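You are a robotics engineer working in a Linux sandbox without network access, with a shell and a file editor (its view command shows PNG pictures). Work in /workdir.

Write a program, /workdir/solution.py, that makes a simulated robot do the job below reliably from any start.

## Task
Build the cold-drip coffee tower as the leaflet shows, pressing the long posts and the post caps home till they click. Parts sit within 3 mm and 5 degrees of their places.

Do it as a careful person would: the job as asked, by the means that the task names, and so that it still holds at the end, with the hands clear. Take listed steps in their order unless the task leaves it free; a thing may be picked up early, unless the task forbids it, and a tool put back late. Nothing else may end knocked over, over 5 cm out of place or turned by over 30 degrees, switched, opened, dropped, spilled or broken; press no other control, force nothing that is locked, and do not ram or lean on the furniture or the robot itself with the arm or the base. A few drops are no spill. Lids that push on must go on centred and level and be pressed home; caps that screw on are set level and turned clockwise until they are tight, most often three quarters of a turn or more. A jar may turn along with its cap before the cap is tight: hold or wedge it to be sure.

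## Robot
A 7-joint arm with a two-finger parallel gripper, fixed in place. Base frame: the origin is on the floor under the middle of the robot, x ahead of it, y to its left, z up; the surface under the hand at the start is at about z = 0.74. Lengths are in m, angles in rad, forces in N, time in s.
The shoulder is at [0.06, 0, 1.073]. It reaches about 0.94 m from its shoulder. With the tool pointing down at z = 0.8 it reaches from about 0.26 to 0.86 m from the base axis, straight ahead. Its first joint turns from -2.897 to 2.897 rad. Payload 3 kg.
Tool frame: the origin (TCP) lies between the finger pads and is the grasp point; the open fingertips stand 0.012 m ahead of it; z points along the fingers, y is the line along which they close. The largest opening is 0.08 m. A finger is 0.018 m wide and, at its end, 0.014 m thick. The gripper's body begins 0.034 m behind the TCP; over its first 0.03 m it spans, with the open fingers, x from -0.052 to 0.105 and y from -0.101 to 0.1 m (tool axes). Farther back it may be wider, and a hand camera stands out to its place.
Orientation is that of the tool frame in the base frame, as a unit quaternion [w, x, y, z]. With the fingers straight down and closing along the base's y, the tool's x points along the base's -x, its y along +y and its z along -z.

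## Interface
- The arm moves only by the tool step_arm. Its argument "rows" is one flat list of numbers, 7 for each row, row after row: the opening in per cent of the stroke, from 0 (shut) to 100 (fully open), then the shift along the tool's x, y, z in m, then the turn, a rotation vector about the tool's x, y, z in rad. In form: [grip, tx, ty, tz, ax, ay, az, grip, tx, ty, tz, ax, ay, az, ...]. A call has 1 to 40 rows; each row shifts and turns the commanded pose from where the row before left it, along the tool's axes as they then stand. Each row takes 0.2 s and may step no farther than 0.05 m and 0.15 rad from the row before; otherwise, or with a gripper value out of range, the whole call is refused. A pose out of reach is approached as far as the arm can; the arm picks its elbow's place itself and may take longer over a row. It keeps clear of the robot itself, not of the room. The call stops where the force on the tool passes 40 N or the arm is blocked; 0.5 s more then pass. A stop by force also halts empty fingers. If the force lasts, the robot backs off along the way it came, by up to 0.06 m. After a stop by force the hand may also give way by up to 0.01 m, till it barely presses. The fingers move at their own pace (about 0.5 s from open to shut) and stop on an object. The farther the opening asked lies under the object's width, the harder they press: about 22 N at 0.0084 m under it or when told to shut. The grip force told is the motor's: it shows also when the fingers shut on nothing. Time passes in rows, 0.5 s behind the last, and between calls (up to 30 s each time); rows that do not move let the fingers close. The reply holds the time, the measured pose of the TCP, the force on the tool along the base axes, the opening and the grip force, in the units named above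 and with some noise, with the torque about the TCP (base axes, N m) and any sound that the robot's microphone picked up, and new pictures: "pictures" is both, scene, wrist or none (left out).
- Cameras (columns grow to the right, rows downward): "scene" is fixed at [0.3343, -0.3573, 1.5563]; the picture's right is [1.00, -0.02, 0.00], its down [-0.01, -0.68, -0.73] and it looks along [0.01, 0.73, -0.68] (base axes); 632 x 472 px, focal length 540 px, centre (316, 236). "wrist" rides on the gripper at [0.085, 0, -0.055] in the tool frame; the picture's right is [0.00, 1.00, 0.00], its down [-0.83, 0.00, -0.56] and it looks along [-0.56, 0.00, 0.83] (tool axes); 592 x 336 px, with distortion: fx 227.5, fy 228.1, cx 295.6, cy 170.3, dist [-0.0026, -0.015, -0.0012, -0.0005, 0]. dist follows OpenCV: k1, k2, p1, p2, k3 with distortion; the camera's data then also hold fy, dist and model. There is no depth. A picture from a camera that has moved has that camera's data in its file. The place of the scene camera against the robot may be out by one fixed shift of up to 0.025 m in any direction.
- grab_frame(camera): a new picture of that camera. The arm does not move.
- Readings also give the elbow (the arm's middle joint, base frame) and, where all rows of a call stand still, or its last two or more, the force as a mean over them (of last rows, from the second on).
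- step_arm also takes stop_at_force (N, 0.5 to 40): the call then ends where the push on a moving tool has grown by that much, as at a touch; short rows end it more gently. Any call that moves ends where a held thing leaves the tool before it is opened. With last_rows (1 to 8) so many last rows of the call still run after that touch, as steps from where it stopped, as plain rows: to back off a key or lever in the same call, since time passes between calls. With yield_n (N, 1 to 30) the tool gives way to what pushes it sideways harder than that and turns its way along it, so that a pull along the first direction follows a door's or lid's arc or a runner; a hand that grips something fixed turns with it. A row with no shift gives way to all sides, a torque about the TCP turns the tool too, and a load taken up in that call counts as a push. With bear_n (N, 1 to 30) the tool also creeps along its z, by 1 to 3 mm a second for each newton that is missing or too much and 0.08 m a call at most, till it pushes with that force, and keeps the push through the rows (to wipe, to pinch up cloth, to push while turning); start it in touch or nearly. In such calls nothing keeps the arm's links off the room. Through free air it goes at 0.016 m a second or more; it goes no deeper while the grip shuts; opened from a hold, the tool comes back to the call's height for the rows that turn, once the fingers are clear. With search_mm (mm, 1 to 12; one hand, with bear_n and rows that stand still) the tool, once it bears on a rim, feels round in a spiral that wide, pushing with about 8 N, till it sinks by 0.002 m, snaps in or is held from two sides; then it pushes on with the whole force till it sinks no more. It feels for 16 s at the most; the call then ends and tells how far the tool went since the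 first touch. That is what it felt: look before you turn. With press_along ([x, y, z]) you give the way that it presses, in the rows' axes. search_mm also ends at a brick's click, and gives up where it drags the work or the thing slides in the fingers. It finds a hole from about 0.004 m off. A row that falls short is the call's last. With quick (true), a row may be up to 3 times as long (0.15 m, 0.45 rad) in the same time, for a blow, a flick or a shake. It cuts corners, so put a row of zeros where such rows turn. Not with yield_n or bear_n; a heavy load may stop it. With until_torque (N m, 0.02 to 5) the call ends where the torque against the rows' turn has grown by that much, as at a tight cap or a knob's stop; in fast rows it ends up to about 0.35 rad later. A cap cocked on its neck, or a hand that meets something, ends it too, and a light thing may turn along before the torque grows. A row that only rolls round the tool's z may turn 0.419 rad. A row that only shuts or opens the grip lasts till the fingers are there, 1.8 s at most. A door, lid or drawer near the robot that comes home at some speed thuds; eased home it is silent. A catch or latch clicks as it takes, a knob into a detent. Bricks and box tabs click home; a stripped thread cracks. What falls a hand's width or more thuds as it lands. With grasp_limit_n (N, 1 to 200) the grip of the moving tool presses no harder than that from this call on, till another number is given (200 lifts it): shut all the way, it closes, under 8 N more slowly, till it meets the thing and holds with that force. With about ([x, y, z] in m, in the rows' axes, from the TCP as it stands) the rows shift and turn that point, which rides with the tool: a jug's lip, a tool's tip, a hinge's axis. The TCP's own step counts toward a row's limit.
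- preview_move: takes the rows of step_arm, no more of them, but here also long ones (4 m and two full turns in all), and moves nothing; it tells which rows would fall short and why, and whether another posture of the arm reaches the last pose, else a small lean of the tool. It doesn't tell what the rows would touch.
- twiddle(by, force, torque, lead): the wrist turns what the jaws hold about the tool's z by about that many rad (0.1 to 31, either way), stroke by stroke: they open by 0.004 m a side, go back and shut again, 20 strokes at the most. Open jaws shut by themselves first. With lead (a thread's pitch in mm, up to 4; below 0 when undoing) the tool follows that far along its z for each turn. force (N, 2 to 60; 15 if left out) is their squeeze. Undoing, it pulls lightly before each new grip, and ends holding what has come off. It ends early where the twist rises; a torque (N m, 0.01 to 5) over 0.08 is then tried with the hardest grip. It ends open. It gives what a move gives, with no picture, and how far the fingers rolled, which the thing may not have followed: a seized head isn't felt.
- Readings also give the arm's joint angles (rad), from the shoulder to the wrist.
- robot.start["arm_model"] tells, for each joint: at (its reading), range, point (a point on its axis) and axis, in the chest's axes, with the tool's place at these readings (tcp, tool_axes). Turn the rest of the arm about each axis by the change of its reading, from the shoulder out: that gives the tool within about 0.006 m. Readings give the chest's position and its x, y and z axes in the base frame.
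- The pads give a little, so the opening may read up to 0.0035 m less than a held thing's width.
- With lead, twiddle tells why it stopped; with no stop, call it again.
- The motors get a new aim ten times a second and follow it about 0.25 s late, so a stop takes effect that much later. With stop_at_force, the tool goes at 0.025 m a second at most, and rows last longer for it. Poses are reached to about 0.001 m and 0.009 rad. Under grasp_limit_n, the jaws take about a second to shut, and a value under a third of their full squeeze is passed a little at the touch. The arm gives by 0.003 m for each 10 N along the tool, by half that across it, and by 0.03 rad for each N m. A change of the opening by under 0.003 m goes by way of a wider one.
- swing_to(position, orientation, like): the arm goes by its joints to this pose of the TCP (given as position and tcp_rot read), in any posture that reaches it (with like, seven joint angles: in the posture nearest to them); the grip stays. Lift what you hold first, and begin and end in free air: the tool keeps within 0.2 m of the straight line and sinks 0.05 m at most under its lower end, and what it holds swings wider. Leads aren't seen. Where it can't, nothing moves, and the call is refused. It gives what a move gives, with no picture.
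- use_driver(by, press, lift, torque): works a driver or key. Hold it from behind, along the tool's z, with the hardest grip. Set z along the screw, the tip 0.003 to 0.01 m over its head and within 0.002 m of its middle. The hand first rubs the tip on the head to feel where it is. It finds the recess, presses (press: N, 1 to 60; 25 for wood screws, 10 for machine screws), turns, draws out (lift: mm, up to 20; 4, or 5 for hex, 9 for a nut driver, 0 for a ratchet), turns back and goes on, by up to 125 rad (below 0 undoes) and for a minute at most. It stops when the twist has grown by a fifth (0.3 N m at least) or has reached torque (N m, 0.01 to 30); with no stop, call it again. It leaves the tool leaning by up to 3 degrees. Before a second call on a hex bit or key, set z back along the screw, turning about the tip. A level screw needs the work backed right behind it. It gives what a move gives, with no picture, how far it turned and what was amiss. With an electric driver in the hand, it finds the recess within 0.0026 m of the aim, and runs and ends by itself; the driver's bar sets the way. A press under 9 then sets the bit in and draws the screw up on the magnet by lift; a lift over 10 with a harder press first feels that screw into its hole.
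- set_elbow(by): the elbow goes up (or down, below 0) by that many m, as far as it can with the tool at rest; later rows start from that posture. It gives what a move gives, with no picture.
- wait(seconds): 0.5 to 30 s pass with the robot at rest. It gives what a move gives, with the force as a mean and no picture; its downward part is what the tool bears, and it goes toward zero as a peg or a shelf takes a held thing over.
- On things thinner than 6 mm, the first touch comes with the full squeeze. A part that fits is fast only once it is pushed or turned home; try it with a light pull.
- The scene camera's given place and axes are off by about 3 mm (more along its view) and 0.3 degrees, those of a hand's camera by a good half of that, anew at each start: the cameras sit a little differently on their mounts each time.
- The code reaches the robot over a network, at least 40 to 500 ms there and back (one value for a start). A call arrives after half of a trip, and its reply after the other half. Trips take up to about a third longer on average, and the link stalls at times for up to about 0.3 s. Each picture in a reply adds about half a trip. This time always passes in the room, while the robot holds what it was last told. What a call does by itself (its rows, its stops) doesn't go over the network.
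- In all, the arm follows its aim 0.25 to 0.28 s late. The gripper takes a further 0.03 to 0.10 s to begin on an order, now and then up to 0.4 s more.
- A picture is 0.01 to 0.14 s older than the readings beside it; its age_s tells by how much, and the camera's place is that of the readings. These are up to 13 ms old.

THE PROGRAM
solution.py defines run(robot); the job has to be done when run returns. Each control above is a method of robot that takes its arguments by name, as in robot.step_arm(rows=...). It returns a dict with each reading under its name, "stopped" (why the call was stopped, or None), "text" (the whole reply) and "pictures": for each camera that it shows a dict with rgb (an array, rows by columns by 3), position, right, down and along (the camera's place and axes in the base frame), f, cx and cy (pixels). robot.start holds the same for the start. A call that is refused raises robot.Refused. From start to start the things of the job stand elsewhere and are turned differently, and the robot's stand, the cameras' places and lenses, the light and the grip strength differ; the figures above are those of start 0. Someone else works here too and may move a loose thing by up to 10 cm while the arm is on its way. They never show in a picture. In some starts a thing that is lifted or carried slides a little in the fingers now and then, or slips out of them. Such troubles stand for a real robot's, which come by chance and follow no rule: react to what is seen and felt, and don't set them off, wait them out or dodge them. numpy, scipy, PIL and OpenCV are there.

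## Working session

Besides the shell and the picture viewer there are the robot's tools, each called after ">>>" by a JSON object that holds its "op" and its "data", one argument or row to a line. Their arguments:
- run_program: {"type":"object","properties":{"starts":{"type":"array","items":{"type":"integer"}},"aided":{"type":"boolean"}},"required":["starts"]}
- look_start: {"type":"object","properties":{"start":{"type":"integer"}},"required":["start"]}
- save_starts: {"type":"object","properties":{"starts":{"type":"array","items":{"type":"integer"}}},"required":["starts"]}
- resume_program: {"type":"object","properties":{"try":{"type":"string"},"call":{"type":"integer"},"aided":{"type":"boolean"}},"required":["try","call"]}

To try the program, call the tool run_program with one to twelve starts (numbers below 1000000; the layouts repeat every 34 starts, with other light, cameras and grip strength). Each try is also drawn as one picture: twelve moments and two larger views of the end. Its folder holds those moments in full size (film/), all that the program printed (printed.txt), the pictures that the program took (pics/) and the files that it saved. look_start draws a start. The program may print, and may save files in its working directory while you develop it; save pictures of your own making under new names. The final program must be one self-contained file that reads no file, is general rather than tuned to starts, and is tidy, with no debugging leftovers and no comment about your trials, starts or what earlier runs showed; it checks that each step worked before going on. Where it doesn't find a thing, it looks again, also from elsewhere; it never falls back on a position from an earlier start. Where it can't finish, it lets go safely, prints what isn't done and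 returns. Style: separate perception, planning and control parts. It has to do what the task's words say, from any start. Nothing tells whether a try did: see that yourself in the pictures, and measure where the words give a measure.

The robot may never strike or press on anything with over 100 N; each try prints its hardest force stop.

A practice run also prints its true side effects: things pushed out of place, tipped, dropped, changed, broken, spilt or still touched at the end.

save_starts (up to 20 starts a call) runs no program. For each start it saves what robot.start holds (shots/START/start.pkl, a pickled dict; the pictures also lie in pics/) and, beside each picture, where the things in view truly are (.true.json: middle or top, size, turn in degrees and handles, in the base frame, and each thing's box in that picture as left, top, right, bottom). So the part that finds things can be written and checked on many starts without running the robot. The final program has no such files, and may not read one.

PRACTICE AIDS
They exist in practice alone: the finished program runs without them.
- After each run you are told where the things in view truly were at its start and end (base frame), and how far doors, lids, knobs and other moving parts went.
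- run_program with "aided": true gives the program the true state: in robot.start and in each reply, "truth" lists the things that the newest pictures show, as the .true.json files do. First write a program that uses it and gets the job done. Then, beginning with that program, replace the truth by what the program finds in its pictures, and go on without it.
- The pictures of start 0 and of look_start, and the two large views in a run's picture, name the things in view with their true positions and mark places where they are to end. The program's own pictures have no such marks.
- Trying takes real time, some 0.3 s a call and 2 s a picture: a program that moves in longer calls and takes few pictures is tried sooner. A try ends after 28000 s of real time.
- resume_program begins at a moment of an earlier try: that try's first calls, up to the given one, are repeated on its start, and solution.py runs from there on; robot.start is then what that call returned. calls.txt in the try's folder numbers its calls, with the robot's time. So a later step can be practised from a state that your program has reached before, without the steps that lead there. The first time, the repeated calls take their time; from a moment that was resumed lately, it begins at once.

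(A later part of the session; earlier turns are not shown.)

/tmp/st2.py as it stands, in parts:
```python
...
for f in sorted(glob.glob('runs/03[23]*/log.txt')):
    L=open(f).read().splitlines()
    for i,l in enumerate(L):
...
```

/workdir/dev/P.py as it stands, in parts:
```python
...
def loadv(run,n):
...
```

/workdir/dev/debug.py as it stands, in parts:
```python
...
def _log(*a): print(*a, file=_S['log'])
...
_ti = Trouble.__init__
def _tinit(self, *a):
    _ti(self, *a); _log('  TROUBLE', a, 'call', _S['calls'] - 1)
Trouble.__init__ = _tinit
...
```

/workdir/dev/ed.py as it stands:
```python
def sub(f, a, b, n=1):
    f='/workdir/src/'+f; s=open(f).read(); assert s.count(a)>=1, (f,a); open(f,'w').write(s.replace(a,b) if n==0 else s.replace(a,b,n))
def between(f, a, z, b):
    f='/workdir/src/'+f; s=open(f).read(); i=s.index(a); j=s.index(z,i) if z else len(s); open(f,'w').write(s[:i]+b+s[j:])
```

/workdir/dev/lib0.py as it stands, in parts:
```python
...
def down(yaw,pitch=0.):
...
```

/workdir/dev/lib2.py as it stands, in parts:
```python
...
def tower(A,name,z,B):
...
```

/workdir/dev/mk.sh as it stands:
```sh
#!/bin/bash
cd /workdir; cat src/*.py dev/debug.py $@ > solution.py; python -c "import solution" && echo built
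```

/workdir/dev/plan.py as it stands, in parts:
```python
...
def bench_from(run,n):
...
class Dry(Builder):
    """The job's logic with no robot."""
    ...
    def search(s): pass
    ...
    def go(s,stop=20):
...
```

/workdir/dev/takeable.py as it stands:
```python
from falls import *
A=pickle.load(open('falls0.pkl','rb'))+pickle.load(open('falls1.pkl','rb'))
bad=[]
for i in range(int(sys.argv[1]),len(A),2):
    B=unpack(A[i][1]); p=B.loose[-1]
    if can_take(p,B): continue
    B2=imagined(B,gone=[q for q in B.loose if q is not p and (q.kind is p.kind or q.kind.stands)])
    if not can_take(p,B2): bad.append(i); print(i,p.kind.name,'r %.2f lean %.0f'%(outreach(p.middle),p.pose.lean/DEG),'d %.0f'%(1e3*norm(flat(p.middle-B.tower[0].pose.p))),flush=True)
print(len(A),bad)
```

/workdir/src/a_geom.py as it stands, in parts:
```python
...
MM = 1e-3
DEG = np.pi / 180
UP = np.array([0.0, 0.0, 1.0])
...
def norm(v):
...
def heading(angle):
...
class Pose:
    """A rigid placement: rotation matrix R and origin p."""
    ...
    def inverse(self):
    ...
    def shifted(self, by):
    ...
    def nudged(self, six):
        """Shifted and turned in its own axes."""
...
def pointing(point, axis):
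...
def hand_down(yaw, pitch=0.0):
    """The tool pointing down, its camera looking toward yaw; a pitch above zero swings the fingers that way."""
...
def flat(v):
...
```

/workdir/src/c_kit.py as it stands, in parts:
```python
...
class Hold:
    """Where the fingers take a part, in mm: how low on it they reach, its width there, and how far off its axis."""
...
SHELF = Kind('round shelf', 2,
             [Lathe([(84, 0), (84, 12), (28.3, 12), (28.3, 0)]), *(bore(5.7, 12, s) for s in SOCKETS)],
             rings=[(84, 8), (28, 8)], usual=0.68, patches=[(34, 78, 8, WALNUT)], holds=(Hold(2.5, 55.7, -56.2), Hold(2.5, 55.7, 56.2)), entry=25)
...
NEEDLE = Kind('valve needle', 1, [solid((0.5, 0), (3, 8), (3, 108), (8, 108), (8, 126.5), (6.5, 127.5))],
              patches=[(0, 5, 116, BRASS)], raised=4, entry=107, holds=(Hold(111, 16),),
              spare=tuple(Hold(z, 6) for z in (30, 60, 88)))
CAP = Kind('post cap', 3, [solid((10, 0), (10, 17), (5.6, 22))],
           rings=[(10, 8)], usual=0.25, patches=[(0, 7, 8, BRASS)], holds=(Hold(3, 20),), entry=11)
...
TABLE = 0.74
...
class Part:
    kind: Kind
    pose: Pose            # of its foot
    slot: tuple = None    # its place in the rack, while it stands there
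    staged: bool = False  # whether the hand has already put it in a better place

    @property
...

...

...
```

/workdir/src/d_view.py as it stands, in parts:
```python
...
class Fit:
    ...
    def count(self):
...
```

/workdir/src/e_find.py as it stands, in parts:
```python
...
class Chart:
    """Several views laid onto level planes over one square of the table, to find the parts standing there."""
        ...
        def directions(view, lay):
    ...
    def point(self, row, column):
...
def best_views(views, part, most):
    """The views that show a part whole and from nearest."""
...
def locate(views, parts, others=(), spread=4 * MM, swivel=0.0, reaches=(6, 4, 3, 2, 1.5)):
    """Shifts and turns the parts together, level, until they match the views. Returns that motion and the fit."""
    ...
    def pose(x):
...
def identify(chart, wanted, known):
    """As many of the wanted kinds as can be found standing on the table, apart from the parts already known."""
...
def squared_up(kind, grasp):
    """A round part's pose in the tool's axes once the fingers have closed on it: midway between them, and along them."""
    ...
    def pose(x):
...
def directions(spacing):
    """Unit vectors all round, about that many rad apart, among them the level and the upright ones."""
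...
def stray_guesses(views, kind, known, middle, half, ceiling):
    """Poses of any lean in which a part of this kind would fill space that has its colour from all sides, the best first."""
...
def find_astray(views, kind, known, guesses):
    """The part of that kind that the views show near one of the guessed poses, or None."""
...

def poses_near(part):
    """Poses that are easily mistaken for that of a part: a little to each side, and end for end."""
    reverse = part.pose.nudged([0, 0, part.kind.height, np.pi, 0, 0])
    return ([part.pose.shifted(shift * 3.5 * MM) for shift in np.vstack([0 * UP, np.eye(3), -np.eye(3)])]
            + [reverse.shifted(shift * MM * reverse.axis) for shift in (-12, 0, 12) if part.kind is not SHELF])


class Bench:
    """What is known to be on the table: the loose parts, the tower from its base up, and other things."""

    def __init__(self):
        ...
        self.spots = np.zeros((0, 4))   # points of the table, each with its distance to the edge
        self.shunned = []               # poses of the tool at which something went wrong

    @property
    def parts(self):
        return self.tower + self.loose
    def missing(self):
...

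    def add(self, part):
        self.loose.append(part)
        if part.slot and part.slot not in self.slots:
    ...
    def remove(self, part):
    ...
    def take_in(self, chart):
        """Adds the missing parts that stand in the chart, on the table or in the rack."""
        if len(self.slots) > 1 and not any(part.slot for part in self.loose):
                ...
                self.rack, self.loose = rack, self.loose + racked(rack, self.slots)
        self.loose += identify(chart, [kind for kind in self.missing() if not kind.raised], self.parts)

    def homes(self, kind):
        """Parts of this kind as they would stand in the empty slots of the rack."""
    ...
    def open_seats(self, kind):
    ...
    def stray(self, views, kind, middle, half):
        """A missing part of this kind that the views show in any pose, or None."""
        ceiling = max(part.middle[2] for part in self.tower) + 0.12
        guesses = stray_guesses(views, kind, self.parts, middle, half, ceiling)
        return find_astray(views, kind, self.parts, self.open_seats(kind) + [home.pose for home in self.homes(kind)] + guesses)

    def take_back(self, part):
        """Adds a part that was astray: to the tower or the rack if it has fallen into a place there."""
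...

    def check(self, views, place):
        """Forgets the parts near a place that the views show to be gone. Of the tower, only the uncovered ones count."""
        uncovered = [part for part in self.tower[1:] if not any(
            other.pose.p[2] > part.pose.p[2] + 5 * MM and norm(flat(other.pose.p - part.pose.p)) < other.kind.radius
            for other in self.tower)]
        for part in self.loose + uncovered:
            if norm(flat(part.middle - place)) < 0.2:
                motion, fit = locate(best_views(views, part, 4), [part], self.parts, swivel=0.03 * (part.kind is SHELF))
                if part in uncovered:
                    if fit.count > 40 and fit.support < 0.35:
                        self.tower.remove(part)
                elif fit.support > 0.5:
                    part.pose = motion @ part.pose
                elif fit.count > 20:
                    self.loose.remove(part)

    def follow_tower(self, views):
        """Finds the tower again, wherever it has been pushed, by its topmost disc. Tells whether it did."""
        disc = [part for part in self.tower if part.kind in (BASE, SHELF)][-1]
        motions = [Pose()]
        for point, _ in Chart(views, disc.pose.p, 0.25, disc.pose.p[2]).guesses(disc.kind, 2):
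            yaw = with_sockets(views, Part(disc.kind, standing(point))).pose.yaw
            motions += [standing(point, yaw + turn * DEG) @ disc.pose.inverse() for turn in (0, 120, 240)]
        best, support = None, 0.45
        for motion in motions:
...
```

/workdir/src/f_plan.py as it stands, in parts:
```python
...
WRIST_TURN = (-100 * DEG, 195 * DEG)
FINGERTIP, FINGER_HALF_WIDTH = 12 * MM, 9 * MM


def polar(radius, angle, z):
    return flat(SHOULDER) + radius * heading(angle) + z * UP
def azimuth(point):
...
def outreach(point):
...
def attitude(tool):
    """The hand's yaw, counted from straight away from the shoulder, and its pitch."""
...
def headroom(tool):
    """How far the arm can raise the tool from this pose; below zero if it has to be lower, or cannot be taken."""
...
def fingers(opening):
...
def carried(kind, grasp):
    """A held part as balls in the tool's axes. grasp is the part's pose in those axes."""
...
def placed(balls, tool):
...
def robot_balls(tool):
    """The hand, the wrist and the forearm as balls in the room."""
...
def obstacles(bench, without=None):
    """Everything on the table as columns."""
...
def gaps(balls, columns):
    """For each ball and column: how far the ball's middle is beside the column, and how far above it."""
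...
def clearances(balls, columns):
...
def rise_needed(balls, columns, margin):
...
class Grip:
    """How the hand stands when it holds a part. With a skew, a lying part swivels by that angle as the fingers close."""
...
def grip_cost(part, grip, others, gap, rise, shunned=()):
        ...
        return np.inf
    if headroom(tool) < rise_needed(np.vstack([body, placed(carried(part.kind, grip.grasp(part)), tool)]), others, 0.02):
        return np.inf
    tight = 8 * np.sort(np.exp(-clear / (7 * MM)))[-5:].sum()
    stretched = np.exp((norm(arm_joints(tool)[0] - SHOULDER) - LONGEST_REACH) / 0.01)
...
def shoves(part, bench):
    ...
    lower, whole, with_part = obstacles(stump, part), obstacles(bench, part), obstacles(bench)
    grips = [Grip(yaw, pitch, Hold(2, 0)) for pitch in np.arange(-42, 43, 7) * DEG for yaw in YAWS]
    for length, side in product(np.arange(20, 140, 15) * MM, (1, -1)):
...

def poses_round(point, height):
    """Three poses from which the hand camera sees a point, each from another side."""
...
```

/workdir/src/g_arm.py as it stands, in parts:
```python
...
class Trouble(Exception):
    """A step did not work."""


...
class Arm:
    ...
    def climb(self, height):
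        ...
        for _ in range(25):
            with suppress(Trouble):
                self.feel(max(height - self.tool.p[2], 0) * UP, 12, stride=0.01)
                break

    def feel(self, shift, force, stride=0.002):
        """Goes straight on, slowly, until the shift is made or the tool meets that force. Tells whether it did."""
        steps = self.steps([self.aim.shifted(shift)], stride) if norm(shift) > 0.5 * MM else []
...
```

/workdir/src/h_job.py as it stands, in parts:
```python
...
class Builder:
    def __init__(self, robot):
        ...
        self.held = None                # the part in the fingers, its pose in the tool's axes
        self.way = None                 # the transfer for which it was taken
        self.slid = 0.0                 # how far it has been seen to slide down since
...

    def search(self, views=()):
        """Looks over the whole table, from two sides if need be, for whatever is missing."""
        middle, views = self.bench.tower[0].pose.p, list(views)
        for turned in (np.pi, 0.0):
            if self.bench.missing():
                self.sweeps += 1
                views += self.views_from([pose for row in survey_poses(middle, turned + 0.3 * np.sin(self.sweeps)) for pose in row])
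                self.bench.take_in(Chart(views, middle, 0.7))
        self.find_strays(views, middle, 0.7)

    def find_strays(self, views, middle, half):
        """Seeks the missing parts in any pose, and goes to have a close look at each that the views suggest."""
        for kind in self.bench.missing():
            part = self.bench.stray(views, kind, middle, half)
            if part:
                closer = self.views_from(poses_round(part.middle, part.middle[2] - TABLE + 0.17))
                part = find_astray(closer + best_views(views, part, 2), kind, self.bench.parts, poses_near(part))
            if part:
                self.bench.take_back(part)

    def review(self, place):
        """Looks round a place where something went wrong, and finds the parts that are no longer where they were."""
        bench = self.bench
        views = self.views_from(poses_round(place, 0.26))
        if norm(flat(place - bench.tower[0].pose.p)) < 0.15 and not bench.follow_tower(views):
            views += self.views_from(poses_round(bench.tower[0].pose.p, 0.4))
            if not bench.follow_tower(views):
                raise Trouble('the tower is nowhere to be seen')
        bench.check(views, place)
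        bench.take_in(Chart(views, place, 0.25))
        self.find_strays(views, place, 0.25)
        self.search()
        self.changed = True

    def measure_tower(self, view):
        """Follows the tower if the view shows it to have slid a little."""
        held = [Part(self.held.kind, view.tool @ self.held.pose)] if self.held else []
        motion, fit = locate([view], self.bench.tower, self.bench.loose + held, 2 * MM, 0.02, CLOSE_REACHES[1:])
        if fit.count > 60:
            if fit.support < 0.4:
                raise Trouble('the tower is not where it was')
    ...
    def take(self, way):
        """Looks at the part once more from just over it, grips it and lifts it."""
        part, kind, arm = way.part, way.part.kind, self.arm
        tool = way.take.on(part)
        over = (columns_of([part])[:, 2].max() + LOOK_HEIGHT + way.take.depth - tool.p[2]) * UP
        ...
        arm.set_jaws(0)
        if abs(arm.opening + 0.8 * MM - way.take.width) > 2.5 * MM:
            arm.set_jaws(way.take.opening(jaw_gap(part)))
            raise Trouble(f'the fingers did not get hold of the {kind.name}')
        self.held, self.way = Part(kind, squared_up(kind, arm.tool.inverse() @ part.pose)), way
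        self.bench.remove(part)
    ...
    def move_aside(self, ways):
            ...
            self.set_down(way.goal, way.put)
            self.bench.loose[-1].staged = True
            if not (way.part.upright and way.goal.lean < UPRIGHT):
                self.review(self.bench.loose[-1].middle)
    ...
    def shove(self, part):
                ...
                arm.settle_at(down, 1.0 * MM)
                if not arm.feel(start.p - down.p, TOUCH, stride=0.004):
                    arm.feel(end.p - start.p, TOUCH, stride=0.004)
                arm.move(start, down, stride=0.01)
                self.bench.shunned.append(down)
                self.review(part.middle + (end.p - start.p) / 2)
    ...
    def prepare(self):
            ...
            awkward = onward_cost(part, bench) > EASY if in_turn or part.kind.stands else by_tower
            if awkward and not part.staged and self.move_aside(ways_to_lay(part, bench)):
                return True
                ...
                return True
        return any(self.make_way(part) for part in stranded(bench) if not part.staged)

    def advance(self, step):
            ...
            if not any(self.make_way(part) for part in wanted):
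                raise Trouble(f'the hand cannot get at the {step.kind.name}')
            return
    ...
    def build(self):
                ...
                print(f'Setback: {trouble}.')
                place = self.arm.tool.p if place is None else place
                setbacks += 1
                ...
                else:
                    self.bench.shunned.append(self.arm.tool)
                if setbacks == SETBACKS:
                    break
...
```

View /workdir/view/a.png

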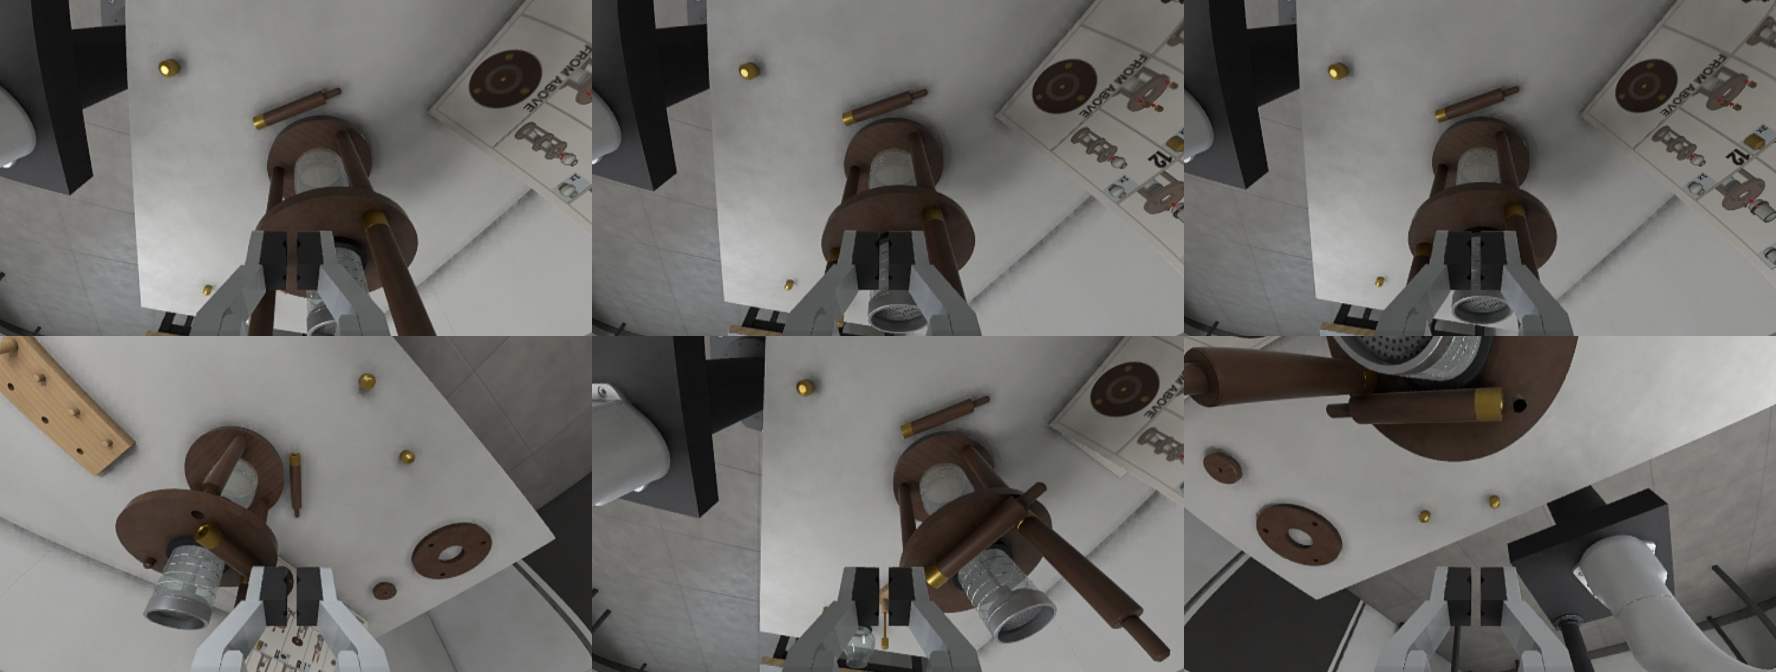

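```bash
cd /workdir; ls runs/033_start86 | grep -v "^v[0-9]" | head; sed -n 405,414p runs/033_start86/calls.txt | cut -c1-400; sed -i 's/^    L=open(f).read().splitlines()$/    L=open(f).read().splitlines(); first=False/' /tmp/st2.py; python /tmp/st2.py
```

```text
calls.txt
film
film.png
log.txt
pics
printed.txt
solution.py
state_end.pkl
405 1141.6 s step_arm
406 1163.6 s preview_move
407 1166.5 s step_arm
408 1175.1 s step_arm
409 1181.6 s step_arm
410 1182.7 s step_arm
411 1184.6 s step_arm
412 1189.3 s step_arm
413 1191.2 s step_arm
414 1195.5 s step_arm
filter disc 11 look [0.68, 0.76, 0.77, 0.77, 0.77, 0.79] med 0.79 | hand [0.81, 0.83, 0.86, 0.86, 0.86, 0.9] 0.86
flask lid 6 look [0.9, 0.9, 0.91, 0.92, 0.93, 0.94] med 0.915 | hand [0.76, 0.8, 0.82, 0.89, 0.89, 0.91] 0.89
funnel lid 12 look [0.94, 0.96, 0.99, 1.0, 1.0, 1.0] med 1.0 | hand [0.95, 0.98, 0.99, 0.99, 1.0, 1.0] 1.0
glass carafe 12 look [0.82, 0.85, 0.86, 0.86, 0.88, 0.88] med 0.885 | hand [0.79, 0.82, 0.82, 0.84, 0.84, 0.87] 0.87
glass carafe lying 2 look [0.8, 0.82] med 0.81 | hand [0.33, 0.37, 0.65, 0.65] 0.51
grounds cylinder 11 look [0.03, 0.86, 0.87, 0.89, 0.91, 0.92] med 0.92 | hand [0.74, 0.77, 0.8, 0.82, 0.87, 0.92] 0.845
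long post 38 look [0.77, 0.78, 0.79, 0.79, 0.8, 0.8] med 0.87 | hand [0.86, 0.89, 0.89, 0.9, 0.9, 0.9] 0.95
long post lying 13 look [0.58, 0.72, 0.77, 0.77, 0.8, 0.81] med 0.83 | hand [0.85, 0.85, 0.88, 0.9, 0.93, 0.94] 0.915
post cap 27 look [0.6, 0.84, 0.88, 0.91, 0.91, 0.96] med 0.98 | hand [0.36, 0.51, 0.89, 0.89, 0.93, 0.95] 0.98
post cap lying 2 look [0.98, 1.0] med 0.99 | hand [] nan
round shelf 18 look [0.76, 0.78, 0.78, 0.78, 0.78, 0.79] med 0.8049999999999999 | hand [0.87, 0.89, 0.92, 0.93, 0.93, 0.94] 0.94
short post 38 look [0.72, 0.79, 0.8, 0.81, 0.82, 0.82] med 0.88 | hand [0.62, 0.76, 0.81, 0.89, 0.92, 0.92] 0.955
short post lying 7 look [0.59, 0.67, 0.82, 0.87, 0.91, 0.91] med 0.87 | hand [0.73, 0.8, 0.91, 0.92, 0.93, 0.95] 0.94
shower lid 15 look [0.34, 0.52, 0.54, 0.61, 0.63, 0.67] med 0.89 | hand [0.64, 0.73, 0.83, 0.84, 0.85, 0.85] 0.845
valve needle 5 look [0.72, 0.74, 0.79, 0.8, 0.85] med 0.79 | hand [0.89, 0.93, 0.96, 0.96] 0.9450000000000001
water flask 6 look [0.74, 0.83, 0.85, 0.87, 0.89, 0.9] med 0.86 | hand [0.51, 0.56, 0.58, 0.77, 0.83, 0.86] 0.8
numpy/_core/fromnumeric.py:3860: RuntimeWarning: Mean of empty slice.
  return _methods._mean(a, axis=axis, dtype=dtype,
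numpy/_core/_methods.py:144: RuntimeWarning: invalid value encountered in scalar divide
  ret = ret.dtype.type(ret / rcount)
```

```bash
cd /workdir; cat > /tmp/n6.py <<'E'
exec(open('/workdir/dev/plan.py').read().split("if __name__")[0])
B=bench_from('033_start86',97); p=[p for p in B.loose if not p.upright][0]; print(p.pose.p*1e3,p.pose.axis)
for k,(d,s,e) in zip(range(3),shoves(p,B)): print([(p.pose.inverse()(x.p)*1e3).round(0) for x in (d,s,e)],(d.p*1e3).round(),np.array(attitude(d))/DEG,d.axis,d.R[:,1])
E
OMP_NUM_THREADS=1 python /tmp/n6.py
```

```text
[464.57 133.45 749.15] [ 0.75  0.66 -0.  ]
[array([  2.,  -9., -30.]), array([  2.,  -9., -30.]), array([ 2., -9.,  8.])] [439. 117. 756.] [-67.22  21.  ] [ 0.23 -0.27 -0.93] [0.77 0.64 0.  ]
[array([-15., -27., -30.]), array([  2.,  -9., -30.]), array([ 2., -9.,  8.])] [422. 136. 757.] [ 99.4 -28. ] [ 0.23 -0.41 -0.88] [-0.87 -0.5   0.  ]
[array([-36., -49., -30.]), array([  1.,  -8., -30.]), array([ 2., -8.,  8.])] [402. 159. 756.] [ 75.14 -14.  ] [ 0.04 -0.24 -0.97] [-0.98 -0.17  0.  ]
```

```bash
cd /workdir; cat > /tmp/st3.py <<'E'
import glob,re,collections,numpy as np
H=collections.defaultdict(list)
for f in sorted(glob.glob('runs/02[7-9]*/log.txt')+glob.glob('runs/03*/log.txt')):
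    first=False
    for l in open(f):
        if l.startswith('TAKE'):
            m=re.search(r'hold (-?\d+)',l)
            k=re.match(r'TAKE (.*?) call',l).group(1)+(' lying h'+(m.group(1) if m else '') if 'lean 0 pitch' not in l else ''); first=True
        if 'inhand firm' in l and first: H[k].append(float(re.search(r'w ([\d.]+)',l).group(1))); first=False
for k in sorted(H): print(k,len(H[k]),sorted(H[k])[:2],np.median(H[k]),sorted(H[k])[-2:])
E
python /tmp/st3.py
```

```text
filter disc 17 [12.3, 12.4] 12.7 [12.8, 12.9]
flask lid 10 [55.6, 55.7] 56.8 [56.9, 57.0]
funnel lid 20 [53.4, 53.5] 53.95 [55.2, 55.3]
glass carafe 21 [50.8, 50.8] 51.5 [51.9, 51.9]
glass carafe lying h91 2 [50.9, 51.1] 51.0 [50.9, 51.1]
grounds cylinder 17 [53.7, 53.9] 54.2 [54.8, 54.9]
long post 101 [8.7, 8.8] 9.3 [9.7, 9.7]
long post lying h 2 [8.6, 9.3] 8.95 [8.6, 9.3]
long post lying h115 3 [18.7, 18.8] 18.8 [18.8, 18.8]
long post lying h143 6 [18.5, 18.5] 18.55 [18.9, 19.0]
long post lying h16 1 [18.8] 18.8 [18.8]
long post lying h165 9 [8.5, 8.5] 8.9 [9.1, 9.4]
long post lying h40 1 [18.8] 18.8 [18.8]
long post lying h65 1 [18.6] 18.6 [18.6]
long post lying h90 1 [18.3] 18.3 [18.3]
post cap 53 [18.3, 18.4] 19.0 [19.6, 21.6]
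post cap lying h3 2 [18.7, 19.0] 18.85 [18.7, 19.0]
round shelf 30 [55.5, 55.6] 55.8 [56.3, 56.3]
short post 89 [8.8, 8.9] 9.4 [9.7, 9.8]
short post lying h108 3 [8.8, 8.8] 8.8 [8.8, 8.9]
short post lying h4 4 [18.0, 18.5] 18.7 [18.9, 19.2]
shower lid 19 [54.5, 54.6] 55.0 [55.2, 55.3]
valve needle 9 [14.8, 14.9] 15.0 [15.1, 15.2]
water flask 10 [52.9, 52.9] 53.5 [53.7, 53.9]
```

```bash
cd /workdir/dev; python - <<'E'
from ed import *
sub('c_kit.py',"    staged: bool = False  # whether the hand has already put it in a better place\n","")
sub('c_kit.py',"    pose: Pose            # of its foot\n    slot: tuple = None    # its","    pose: Pose           # of its foot\n    slot: tuple = None   # its")
between('e_find.py','def poses_near','class Bench','''def poses_near(part):
    """Poses that are easily mistaken for that of a part: a little to each side, end for end, and for a cap any way up."""
    poses = [part.pose.shifted(shift * 3.5 * MM) for shift in np.vstack([0 * UP, np.eye(3), -np.eye(3)])]
    if part.kind is CAP:
        return poses + [pointing(part.middle - CAP.height / 2 * axis, axis) for axis in directions(0.8)]
    reverse = part.pose.nudged([0, 0, part.kind.height, np.pi, 0, 0])
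    return poses + [reverse.shifted(shift * MM * reverse.axis) for shift in (-12, 0, 12) if part.kind is not SHELF]


''')
sub('e_find.py',"""        self.shunned = []               # poses of the tool at which something went wrong
""","""        self.shunned = []               # poses of the tool at which something went wrong
        self.staged = []                # where the hand has put parts that were badly placed
        self.doubted = []               # parts that have to be found afresh, as they were last known
""")
sub('e_find.py','''    def add(self, part):
''','''    def is_staged(self, part):
        return any(norm(flat(part.middle - point)) < 0.04 for point in self.staged)

    def add(self, part):
''')
sub('e_find.py','''        """Adds the missing parts that stand in the chart, on the table or in the rack."""''','''        """Adds the missing parts that stand in the chart, in the rack or on the table. Returns those on the table."""''')
sub('e_find.py','''        self.loose += identify(chart, [kind for kind in self.missing() if not kind.raised], self.parts)
''','''        found = identify(chart, [kind for kind in self.missing() if not kind.raised], self.parts)
        self.loose += found
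        return found
''')
sub('e_find.py','''        guesses = stray_guesses(views, kind, self.parts, middle, half, ceiling)
        return find_astray(views, kind, self.parts, self.open_seats(kind) + [home.pose for home in self.homes(kind)] + guesses)
''','''        guesses = self.open_seats(kind) + [part.pose for part in self.homes(kind) + self.doubted if part.kind is kind]
        return find_astray(views, kind, self.parts, guesses + stray_guesses(views, kind, self.parts, middle, half, ceiling))
''')
between('e_find.py','    def check(self','    def follow_tower','''    def check(self, views, place):
        """Forgets the parts near a place that are gone, and those that lie there or stand right at it, to be found afresh.

        Of the tower, only the uncovered parts count.
        """
        uncovered = [part for part in self.tower[1:] if not any(
            other.pose.p[2] > part.pose.p[2] + 5 * MM and norm(flat(other.pose.p - part.pose.p)) < other.kind.radius
            for other in self.tower)]
        self.doubted = [part for part in self.loose
                        if not part.slot and norm(flat(part.middle - place)) < (0.04 if part.upright else 0.12)]
        self.loose = [part for part in self.loose if part not in self.doubted]
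        for part in self.loose + uncovered:
            if norm(flat(part.middle - place)) < 0.2:
                motion, fit = locate(best_views(views, part, 4), [part], self.parts + self.doubted,
                                     swivel=0.03 * (part.kind is SHELF))
                if part in uncovered:
                    if fit.count > 40 and fit.support < 0.35:
                        self.tower.remove(part)
                elif fit.support > 0.5:
                    part.pose = motion @ part.pose
                elif fit.count > 20:
                    self.loose.remove(part)

''')
# planning
sub('f_plan.py','''    if headroom(tool) < rise_needed(np.vstack([body, placed(carried(part.kind, grip.grasp(part)), tool)]), others, 0.02):
        return np.inf
''','''    load = placed(carried(part.kind, grip.grasp(part)), tool)
    if headroom(tool) < max(rise_needed(body, others, 0.02), rise_needed(load, others[clearances(load, others) > 0], 0.02)):
        return np.inf
''')
between('f_plan.py','def poses_round',None,'''def pose_toward(point, height, turn, back=0.03):
    spot = point - back * heading(azimuth(point) + turn * DEG)
    return Pose(polar(max(outreach(spot), 0.32), azimuth(spot), TABLE + height), hand_down(azimuth(spot) + turn * DEG))


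def poses_round(point, height):
    """Three poses from which the hand camera looks at a point, each from another side."""
    return [pose_toward(point, height, turn) for turn in SIDES]


def poses_close_to(point, columns):
    """Poses on three sides of a point, each with as near and as free a view of it as the things round it allow."""
    def rated(turn, back, aside):
        pose = within_reach(pose_toward(point, point[2] - TABLE + 0.15 + back / 2, turn + aside, back))
        pose = pose.shifted(rise_needed(robot_balls(pose), columns, 0.04) * UP)
        beside, above = gaps(np.linspace(point, pose(HAND_CAMERA), 20), columns)
        hidden = ((beside == 0) & (above < 0)).any(1).mean()
        feasible = headroom(pose) >= 0 and WRIST_TURN[0] <= (turn + aside) * DEG <= WRIST_TURN[1]
        return norm(pose(HAND_CAMERA) - point) + hidden + abs(aside) / 1000 + (not feasible), pose

    return [min((rated(turn, back, aside) for back in (0.03, 0.08, 0.13, 0.18) for aside in range(-50, 51, 25)),
                key=lambda option: option[0])[1] for turn in SIDES]
''')
sub('f_plan.py',"FINGERTIP, FINGER_HALF_WIDTH = 12 * MM, 9 * MM\n","FINGERTIP, FINGER_HALF_WIDTH = 12 * MM, 9 * MM\nHAND_CAMERA = np.array([0.085, 0, -0.055])\nSIDES = (20, -95, 135)   # turns of the hand, in degrees, that show a thing from all round\n")
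sub('c_kit.py','spare=tuple(Hold(z, 6) for z in (30, 60, 88))','spare=tuple(Hold(z, 6) for z in (12, 30, 60, 88))')
# job
between('h_job.py','    def search(self','    def measure_tower','''    def search(self, views=()):
        """Looks over the whole table, from two sides if need be, for whatever is missing."""
        middle, views = self.bench.tower[0].pose.p, list(views)
        for turned in (np.pi, 0.0):
            if self.bench.missing():
                self.sweeps += 1
                views += self.views_from(chain(*survey_poses(middle, turned + 0.3 * np.sin(self.sweeps))))
                self.find_standing(views, middle, 0.7)
        self.find_strays(views, middle, 0.7)

    def look_closer(self, part, views):
        """The part as it shows from close by, whichever way up it is; None if it is not there."""
        others = [other for other in self.bench.parts if other is not part]
        closer = self.views_from(poses_close_to(part.middle, obstacles(self.bench, part)))
        return find_astray(closer + best_views(views, part, 2), part.kind, others, poses_near(part))

    def find_standing(self, views, middle, half):
        """Seeks the missing parts upright on the table, and makes sure that each one found has not in fact toppled."""
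        for part in self.bench.take_in(Chart(views, middle, half)):
            seen = self.look_closer(part, views)
            if seen and not seen.upright:
                part.pose = seen.pose

    def find_strays(self, views, middle, half):
        """Seeks the missing parts in any pose, and goes to have a close look at each that the views suggest."""
        for kind in self.bench.missing():
            part = self.bench.stray(views, kind, middle, half)
            part = part and self.look_closer(part, views)
            if part:
                self.bench.take_back(part)

    def review(self, place):
        """Looks round a place where something went wrong, and finds the parts that are no longer where they were."""
        bench = self.bench
        views = self.views_from(poses_round(place, 0.26))
        if norm(flat(place - bench.tower[0].pose.p)) < 0.15 and not bench.follow_tower(views):
            views += self.views_from(poses_round(bench.tower[0].pose.p, 0.4))
            if not bench.follow_tower(views):
                raise Trouble('the tower is nowhere to be seen')
        bench.check(views, place)
        self.find_standing(views, place, 0.25)
        self.find_strays(views, place, 0.25)
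        self.search()
        self.changed = True

''')
sub('h_job.py',"abs(arm.opening + 0.8 * MM - way.take.width) > 2.5 * MM","abs(arm.opening + 1 * MM - way.take.width) > 2.2 * MM")
sub('h_job.py',"            self.bench.loose[-1].staged = True\n","            self.bench.staged.append(self.bench.loose[-1].middle)\n")
sub('h_job.py',"not part.staged and self.move_aside","not bench.is_staged(part) and self.move_aside")
sub('h_job.py',"for part in stranded(bench) if not part.staged)","for part in stranded(bench) if not bench.is_staged(part))")
E
grep -n "staged" ../src/*.py *.py | grep -v "^../src/e_find"
```

```text
../src/h_job.py:350:            self.bench.staged.append(self.bench.loose[-1].middle)
../src/h_job.py:386:            if awkward and not bench.is_staged(part) and self.move_aside(ways_to_lay(part, bench)):
../src/h_job.py:390:        return any(self.make_way(part) for part in stranded(bench) if not bench.is_staged(part))
falls.py:16:    P=lambda p:(p.kind.name,p.pose.p,p.pose.R,p.slot and p.slot[1:],p.staged)
```

```bash
cd /workdir/dev; python - <<'E'
from ed import *
sub('g_arm.py','''    """A step did not work."""
''','''    """A step did not work. place is where to look for the cause, if not under the hand."""

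    def __init__(self, message, place=None):
        super().__init__(message)
        self.place = place
''')
sub('h_job.py',"raise Trouble(f'the hand cannot get at the {step.kind.name}')","raise Trouble(f'the hand cannot get at the {step.kind.name}', wanted[0].middle)")
sub('h_job.py',"place = self.arm.tool.p if place is None else place","place = next(point for point in (place, trouble.place, self.arm.tool.p) if point is not None)")
sub('h_job.py',"                    self.bench.shunned.append(self.arm.tool)\n","                    self.bench.shunned += [self.arm.tool, *(self.way.path[:1] if self.way else ())]\n")
sub('h_job.py',"        part, kind, arm = way.part, way.part.kind, self.arm\n","        self.way, part, kind, arm = way, way.part, way.part.kind, self.arm\n")
sub('h_job.py',"self.held, self.way = Part(kind, squared_up(kind, arm.tool.inverse() @ part.pose)), way","self.held = Part(kind, squared_up(kind, arm.tool.inverse() @ part.pose))")
sub('h_job.py',"# the transfer for which it was taken","# the transfer begun last")
sub('h_job.py','''                if not arm.feel(start.p - down.p, TOUCH, stride=0.004):
                    arm.feel(end.p - start.p, TOUCH, stride=0.004)
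                arm.move(start, down, stride=0.01)
''','''                with suppress(Trouble):
                    if not arm.feel(start.p - down.p, TOUCH, stride=0.004):
                        arm.feel(end.p - start.p, TOUCH, stride=0.004)
                for pose in (start, down):
                    arm.feel(pose.p + 3 * MM * UP - arm.aim.p, NUDGE, stride=0.004)
''')
sub('f_plan.py',"grips = [Grip(yaw, pitch, Hold(2, 0)) for","grips = [Grip(yaw, pitch, Hold(3.5, 0)) for")
E
sed -i 's/,p.staged)/)/' falls.py; grep -n "staged\|P=lambda" falls.py fall.py takeable.py
python - <<'E'
s=open('/workdir/dev/debug.py').read()
s=s.replace("_ti(self, *a); _log('  TROUBLE', a, 'call'","_ti(self, *a); _log('  TROUBLE', a[:1], 'call'")
open('/workdir/dev/debug.py','w').write(s)
E
cd ..; cat > /tmp/n2.py <<'E'
exec(open('/workdir/dev/plan.py').read().split("if __name__")[0])
import glob
n=len(glob.glob('/workdir/runs/033_start88/v*.pkl'))-1
B=bench_from('033_start88',n); p=B.loose[0]; print(can_take(p,B),way_out(p,B.tower))
for q in poses_close_to(p.middle,obstacles(B,p)): print(q.p,np.array(attitude(q))/DEG,norm(q(HAND_CAMERA)-p.middle))
print(Dry(B).go())
B=bench_from('033_start83',138); V=[loadv('033_start83',n) for n in (138,139,140)]; p=B.stray(V,NEEDLE,V[0].tool.p,.25); B.take_back(p)
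for q in poses_close_to(p.middle,obstacles(B,p)): print(q.p,np.array(attitude(q))/DEG,norm(q(HAND_CAMERA)-p.middle))
print(Dry(B).go())
V=[loadv('033_start84',n) for n in (144,145,146)]; B=bench_from('033_start84',147); p=min(B.loose,key=lambda p:norm(p.pose.p-[.32,.377,.74]))
q=find_astray(V,CAP,[o for o in B.parts if o is not p],poses_near(p)); print(q.middle,q.pose.axis)
E
OMP_NUM_THREADS=1 python /tmp/n2.py
```

```text
falls.py:16:    P=lambda p:(p.kind.name,p.pose.p,p.pose.R,p.slot and p.slot[1:])
falls.py:19:    P=lambda n,p,R,s,st: Part(KN[n],Pose(p,R),s and (KN[n],*s),st)
False [ 0.05 -0.03 -0.  ]
[0.51 0.35 0.97] [20.  0.] 0.34504596538473326
[0.54 0.47 1.15] [-45.   0.] 0.4582269108535774
[0.61 0.4  0.95] [85.  0.] 0.2952243426366559
FAIL the hand cannot get at the valve needle |  | 10s
[0.49 0.24 0.93] [20.  0.] 0.2603468569701679
[0.5  0.29 1.  ] [-95.   0.] 0.32683086874350253
[0.54 0.26 0.91] [135.   0.] 0.2482360394905315
LAY vane:5>2h30/14, vane:-34>56h111/17 |  | 10s
[0.32 0.38 0.75] [-0.66  0.75 -0.  ]
```

```bash
cd /workdir; sed -i 's/P=lambda n,p,R,s,st: Part(KN\[n\],Pose(p,R),s and (KN\[n\],\*s),st)/P=lambda n,p,R,s,*st: Part(KN[n],Pose(p,R),s and (KN[n],*s))/' dev/falls.py; cat > /tmp/n2.py <<'E'
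exec(open('/workdir/dev/plan.py').read().split("if __name__")[0])
import glob
n=len(glob.glob('/workdir/runs/033_start88/v*.pkl'))-1
B=bench_from('033_start88',n); p=B.loose[0]
cols=close_to(obstacles(B,p),p.middle)
for h in (12,30):
  for slant in SLANTS:
    for g in grips_for(p.pose,slant,Hold(h,6)):
      if -50*DEG<g.pitch<-30*DEG and abs(g.yaw/DEG-334)<5:
        tool=g.on(p); body=robot_balls(tool); tips=placed(fingers(g.opening(.0045)),tool.shifted(5*MM*UP)); load=placed(carried(p.kind,g.grasp(p)),tool)
        print(h,'pitch %.0f head %.2f body %.0f tips %.0f table %.0f'%(g.pitch/DEG,headroom(tool),clearances(body,cols).min()*1e3,clearances(tips,cols).min()*1e3,((body[:,2]-body[:,3]).min()-TABLE)*1e3),'rise %.2f %.2f'%(rise_needed(body,cols,.02),rise_needed(load,cols[clearances(load,cols)>0],.02)),'%.0f'%grip_cost(p,g,cols,.0045,.04))
E
OMP_NUM_THREADS=1 python /tmp/n2.py
```

```text
12 pitch -48 head -1.00 body 0 tips 1 table 7 rise 0.03 0.35 inf
12 pitch -44 head 0.27 body 0 tips 2 table 12 rise 0.03 0.35 inf
12 pitch -40 head 0.30 body 0 tips 3 table 17 rise 0.19 0.35 inf
12 pitch -36 head 0.32 body 3 tips 4 table 21 rise 0.20 0.35 inf
12 pitch -32 head 0.34 body 2 tips 4 table 26 rise 0.21 0.35 inf
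30 pitch -48 head 0.28 body 0 tips 13 table 9 rise 0.18 0.35 inf
30 pitch -44 head 0.31 body 0 tips 14 table 14 rise 0.19 0.35 inf
30 pitch -40 head 0.33 body 0 tips 15 table 19 rise 0.21 0.35 inf
30 pitch -36 head 0.35 body 0 tips 16 table 24 rise 0.21 0.35 inf
30 pitch -32 head 0.36 body 0 tips 17 table 29 rise 0.22 0.35 inf
```

```bash
cd /workdir/dev; python - <<'E'
from ed import *
sub('f_plan.py','''    if headroom(tool) < max(rise_needed(body, others, 0.02), rise_needed(load, others[clearances(load, others) > 0], 0.02)):
''','''    if headroom(tool) < rise_needed(np.vstack([body, load]) if clearances(load, others).min() > 0 else body, others, 0.02):
''')
E
cd ..; dev/mk.sh
```

```text
built
```

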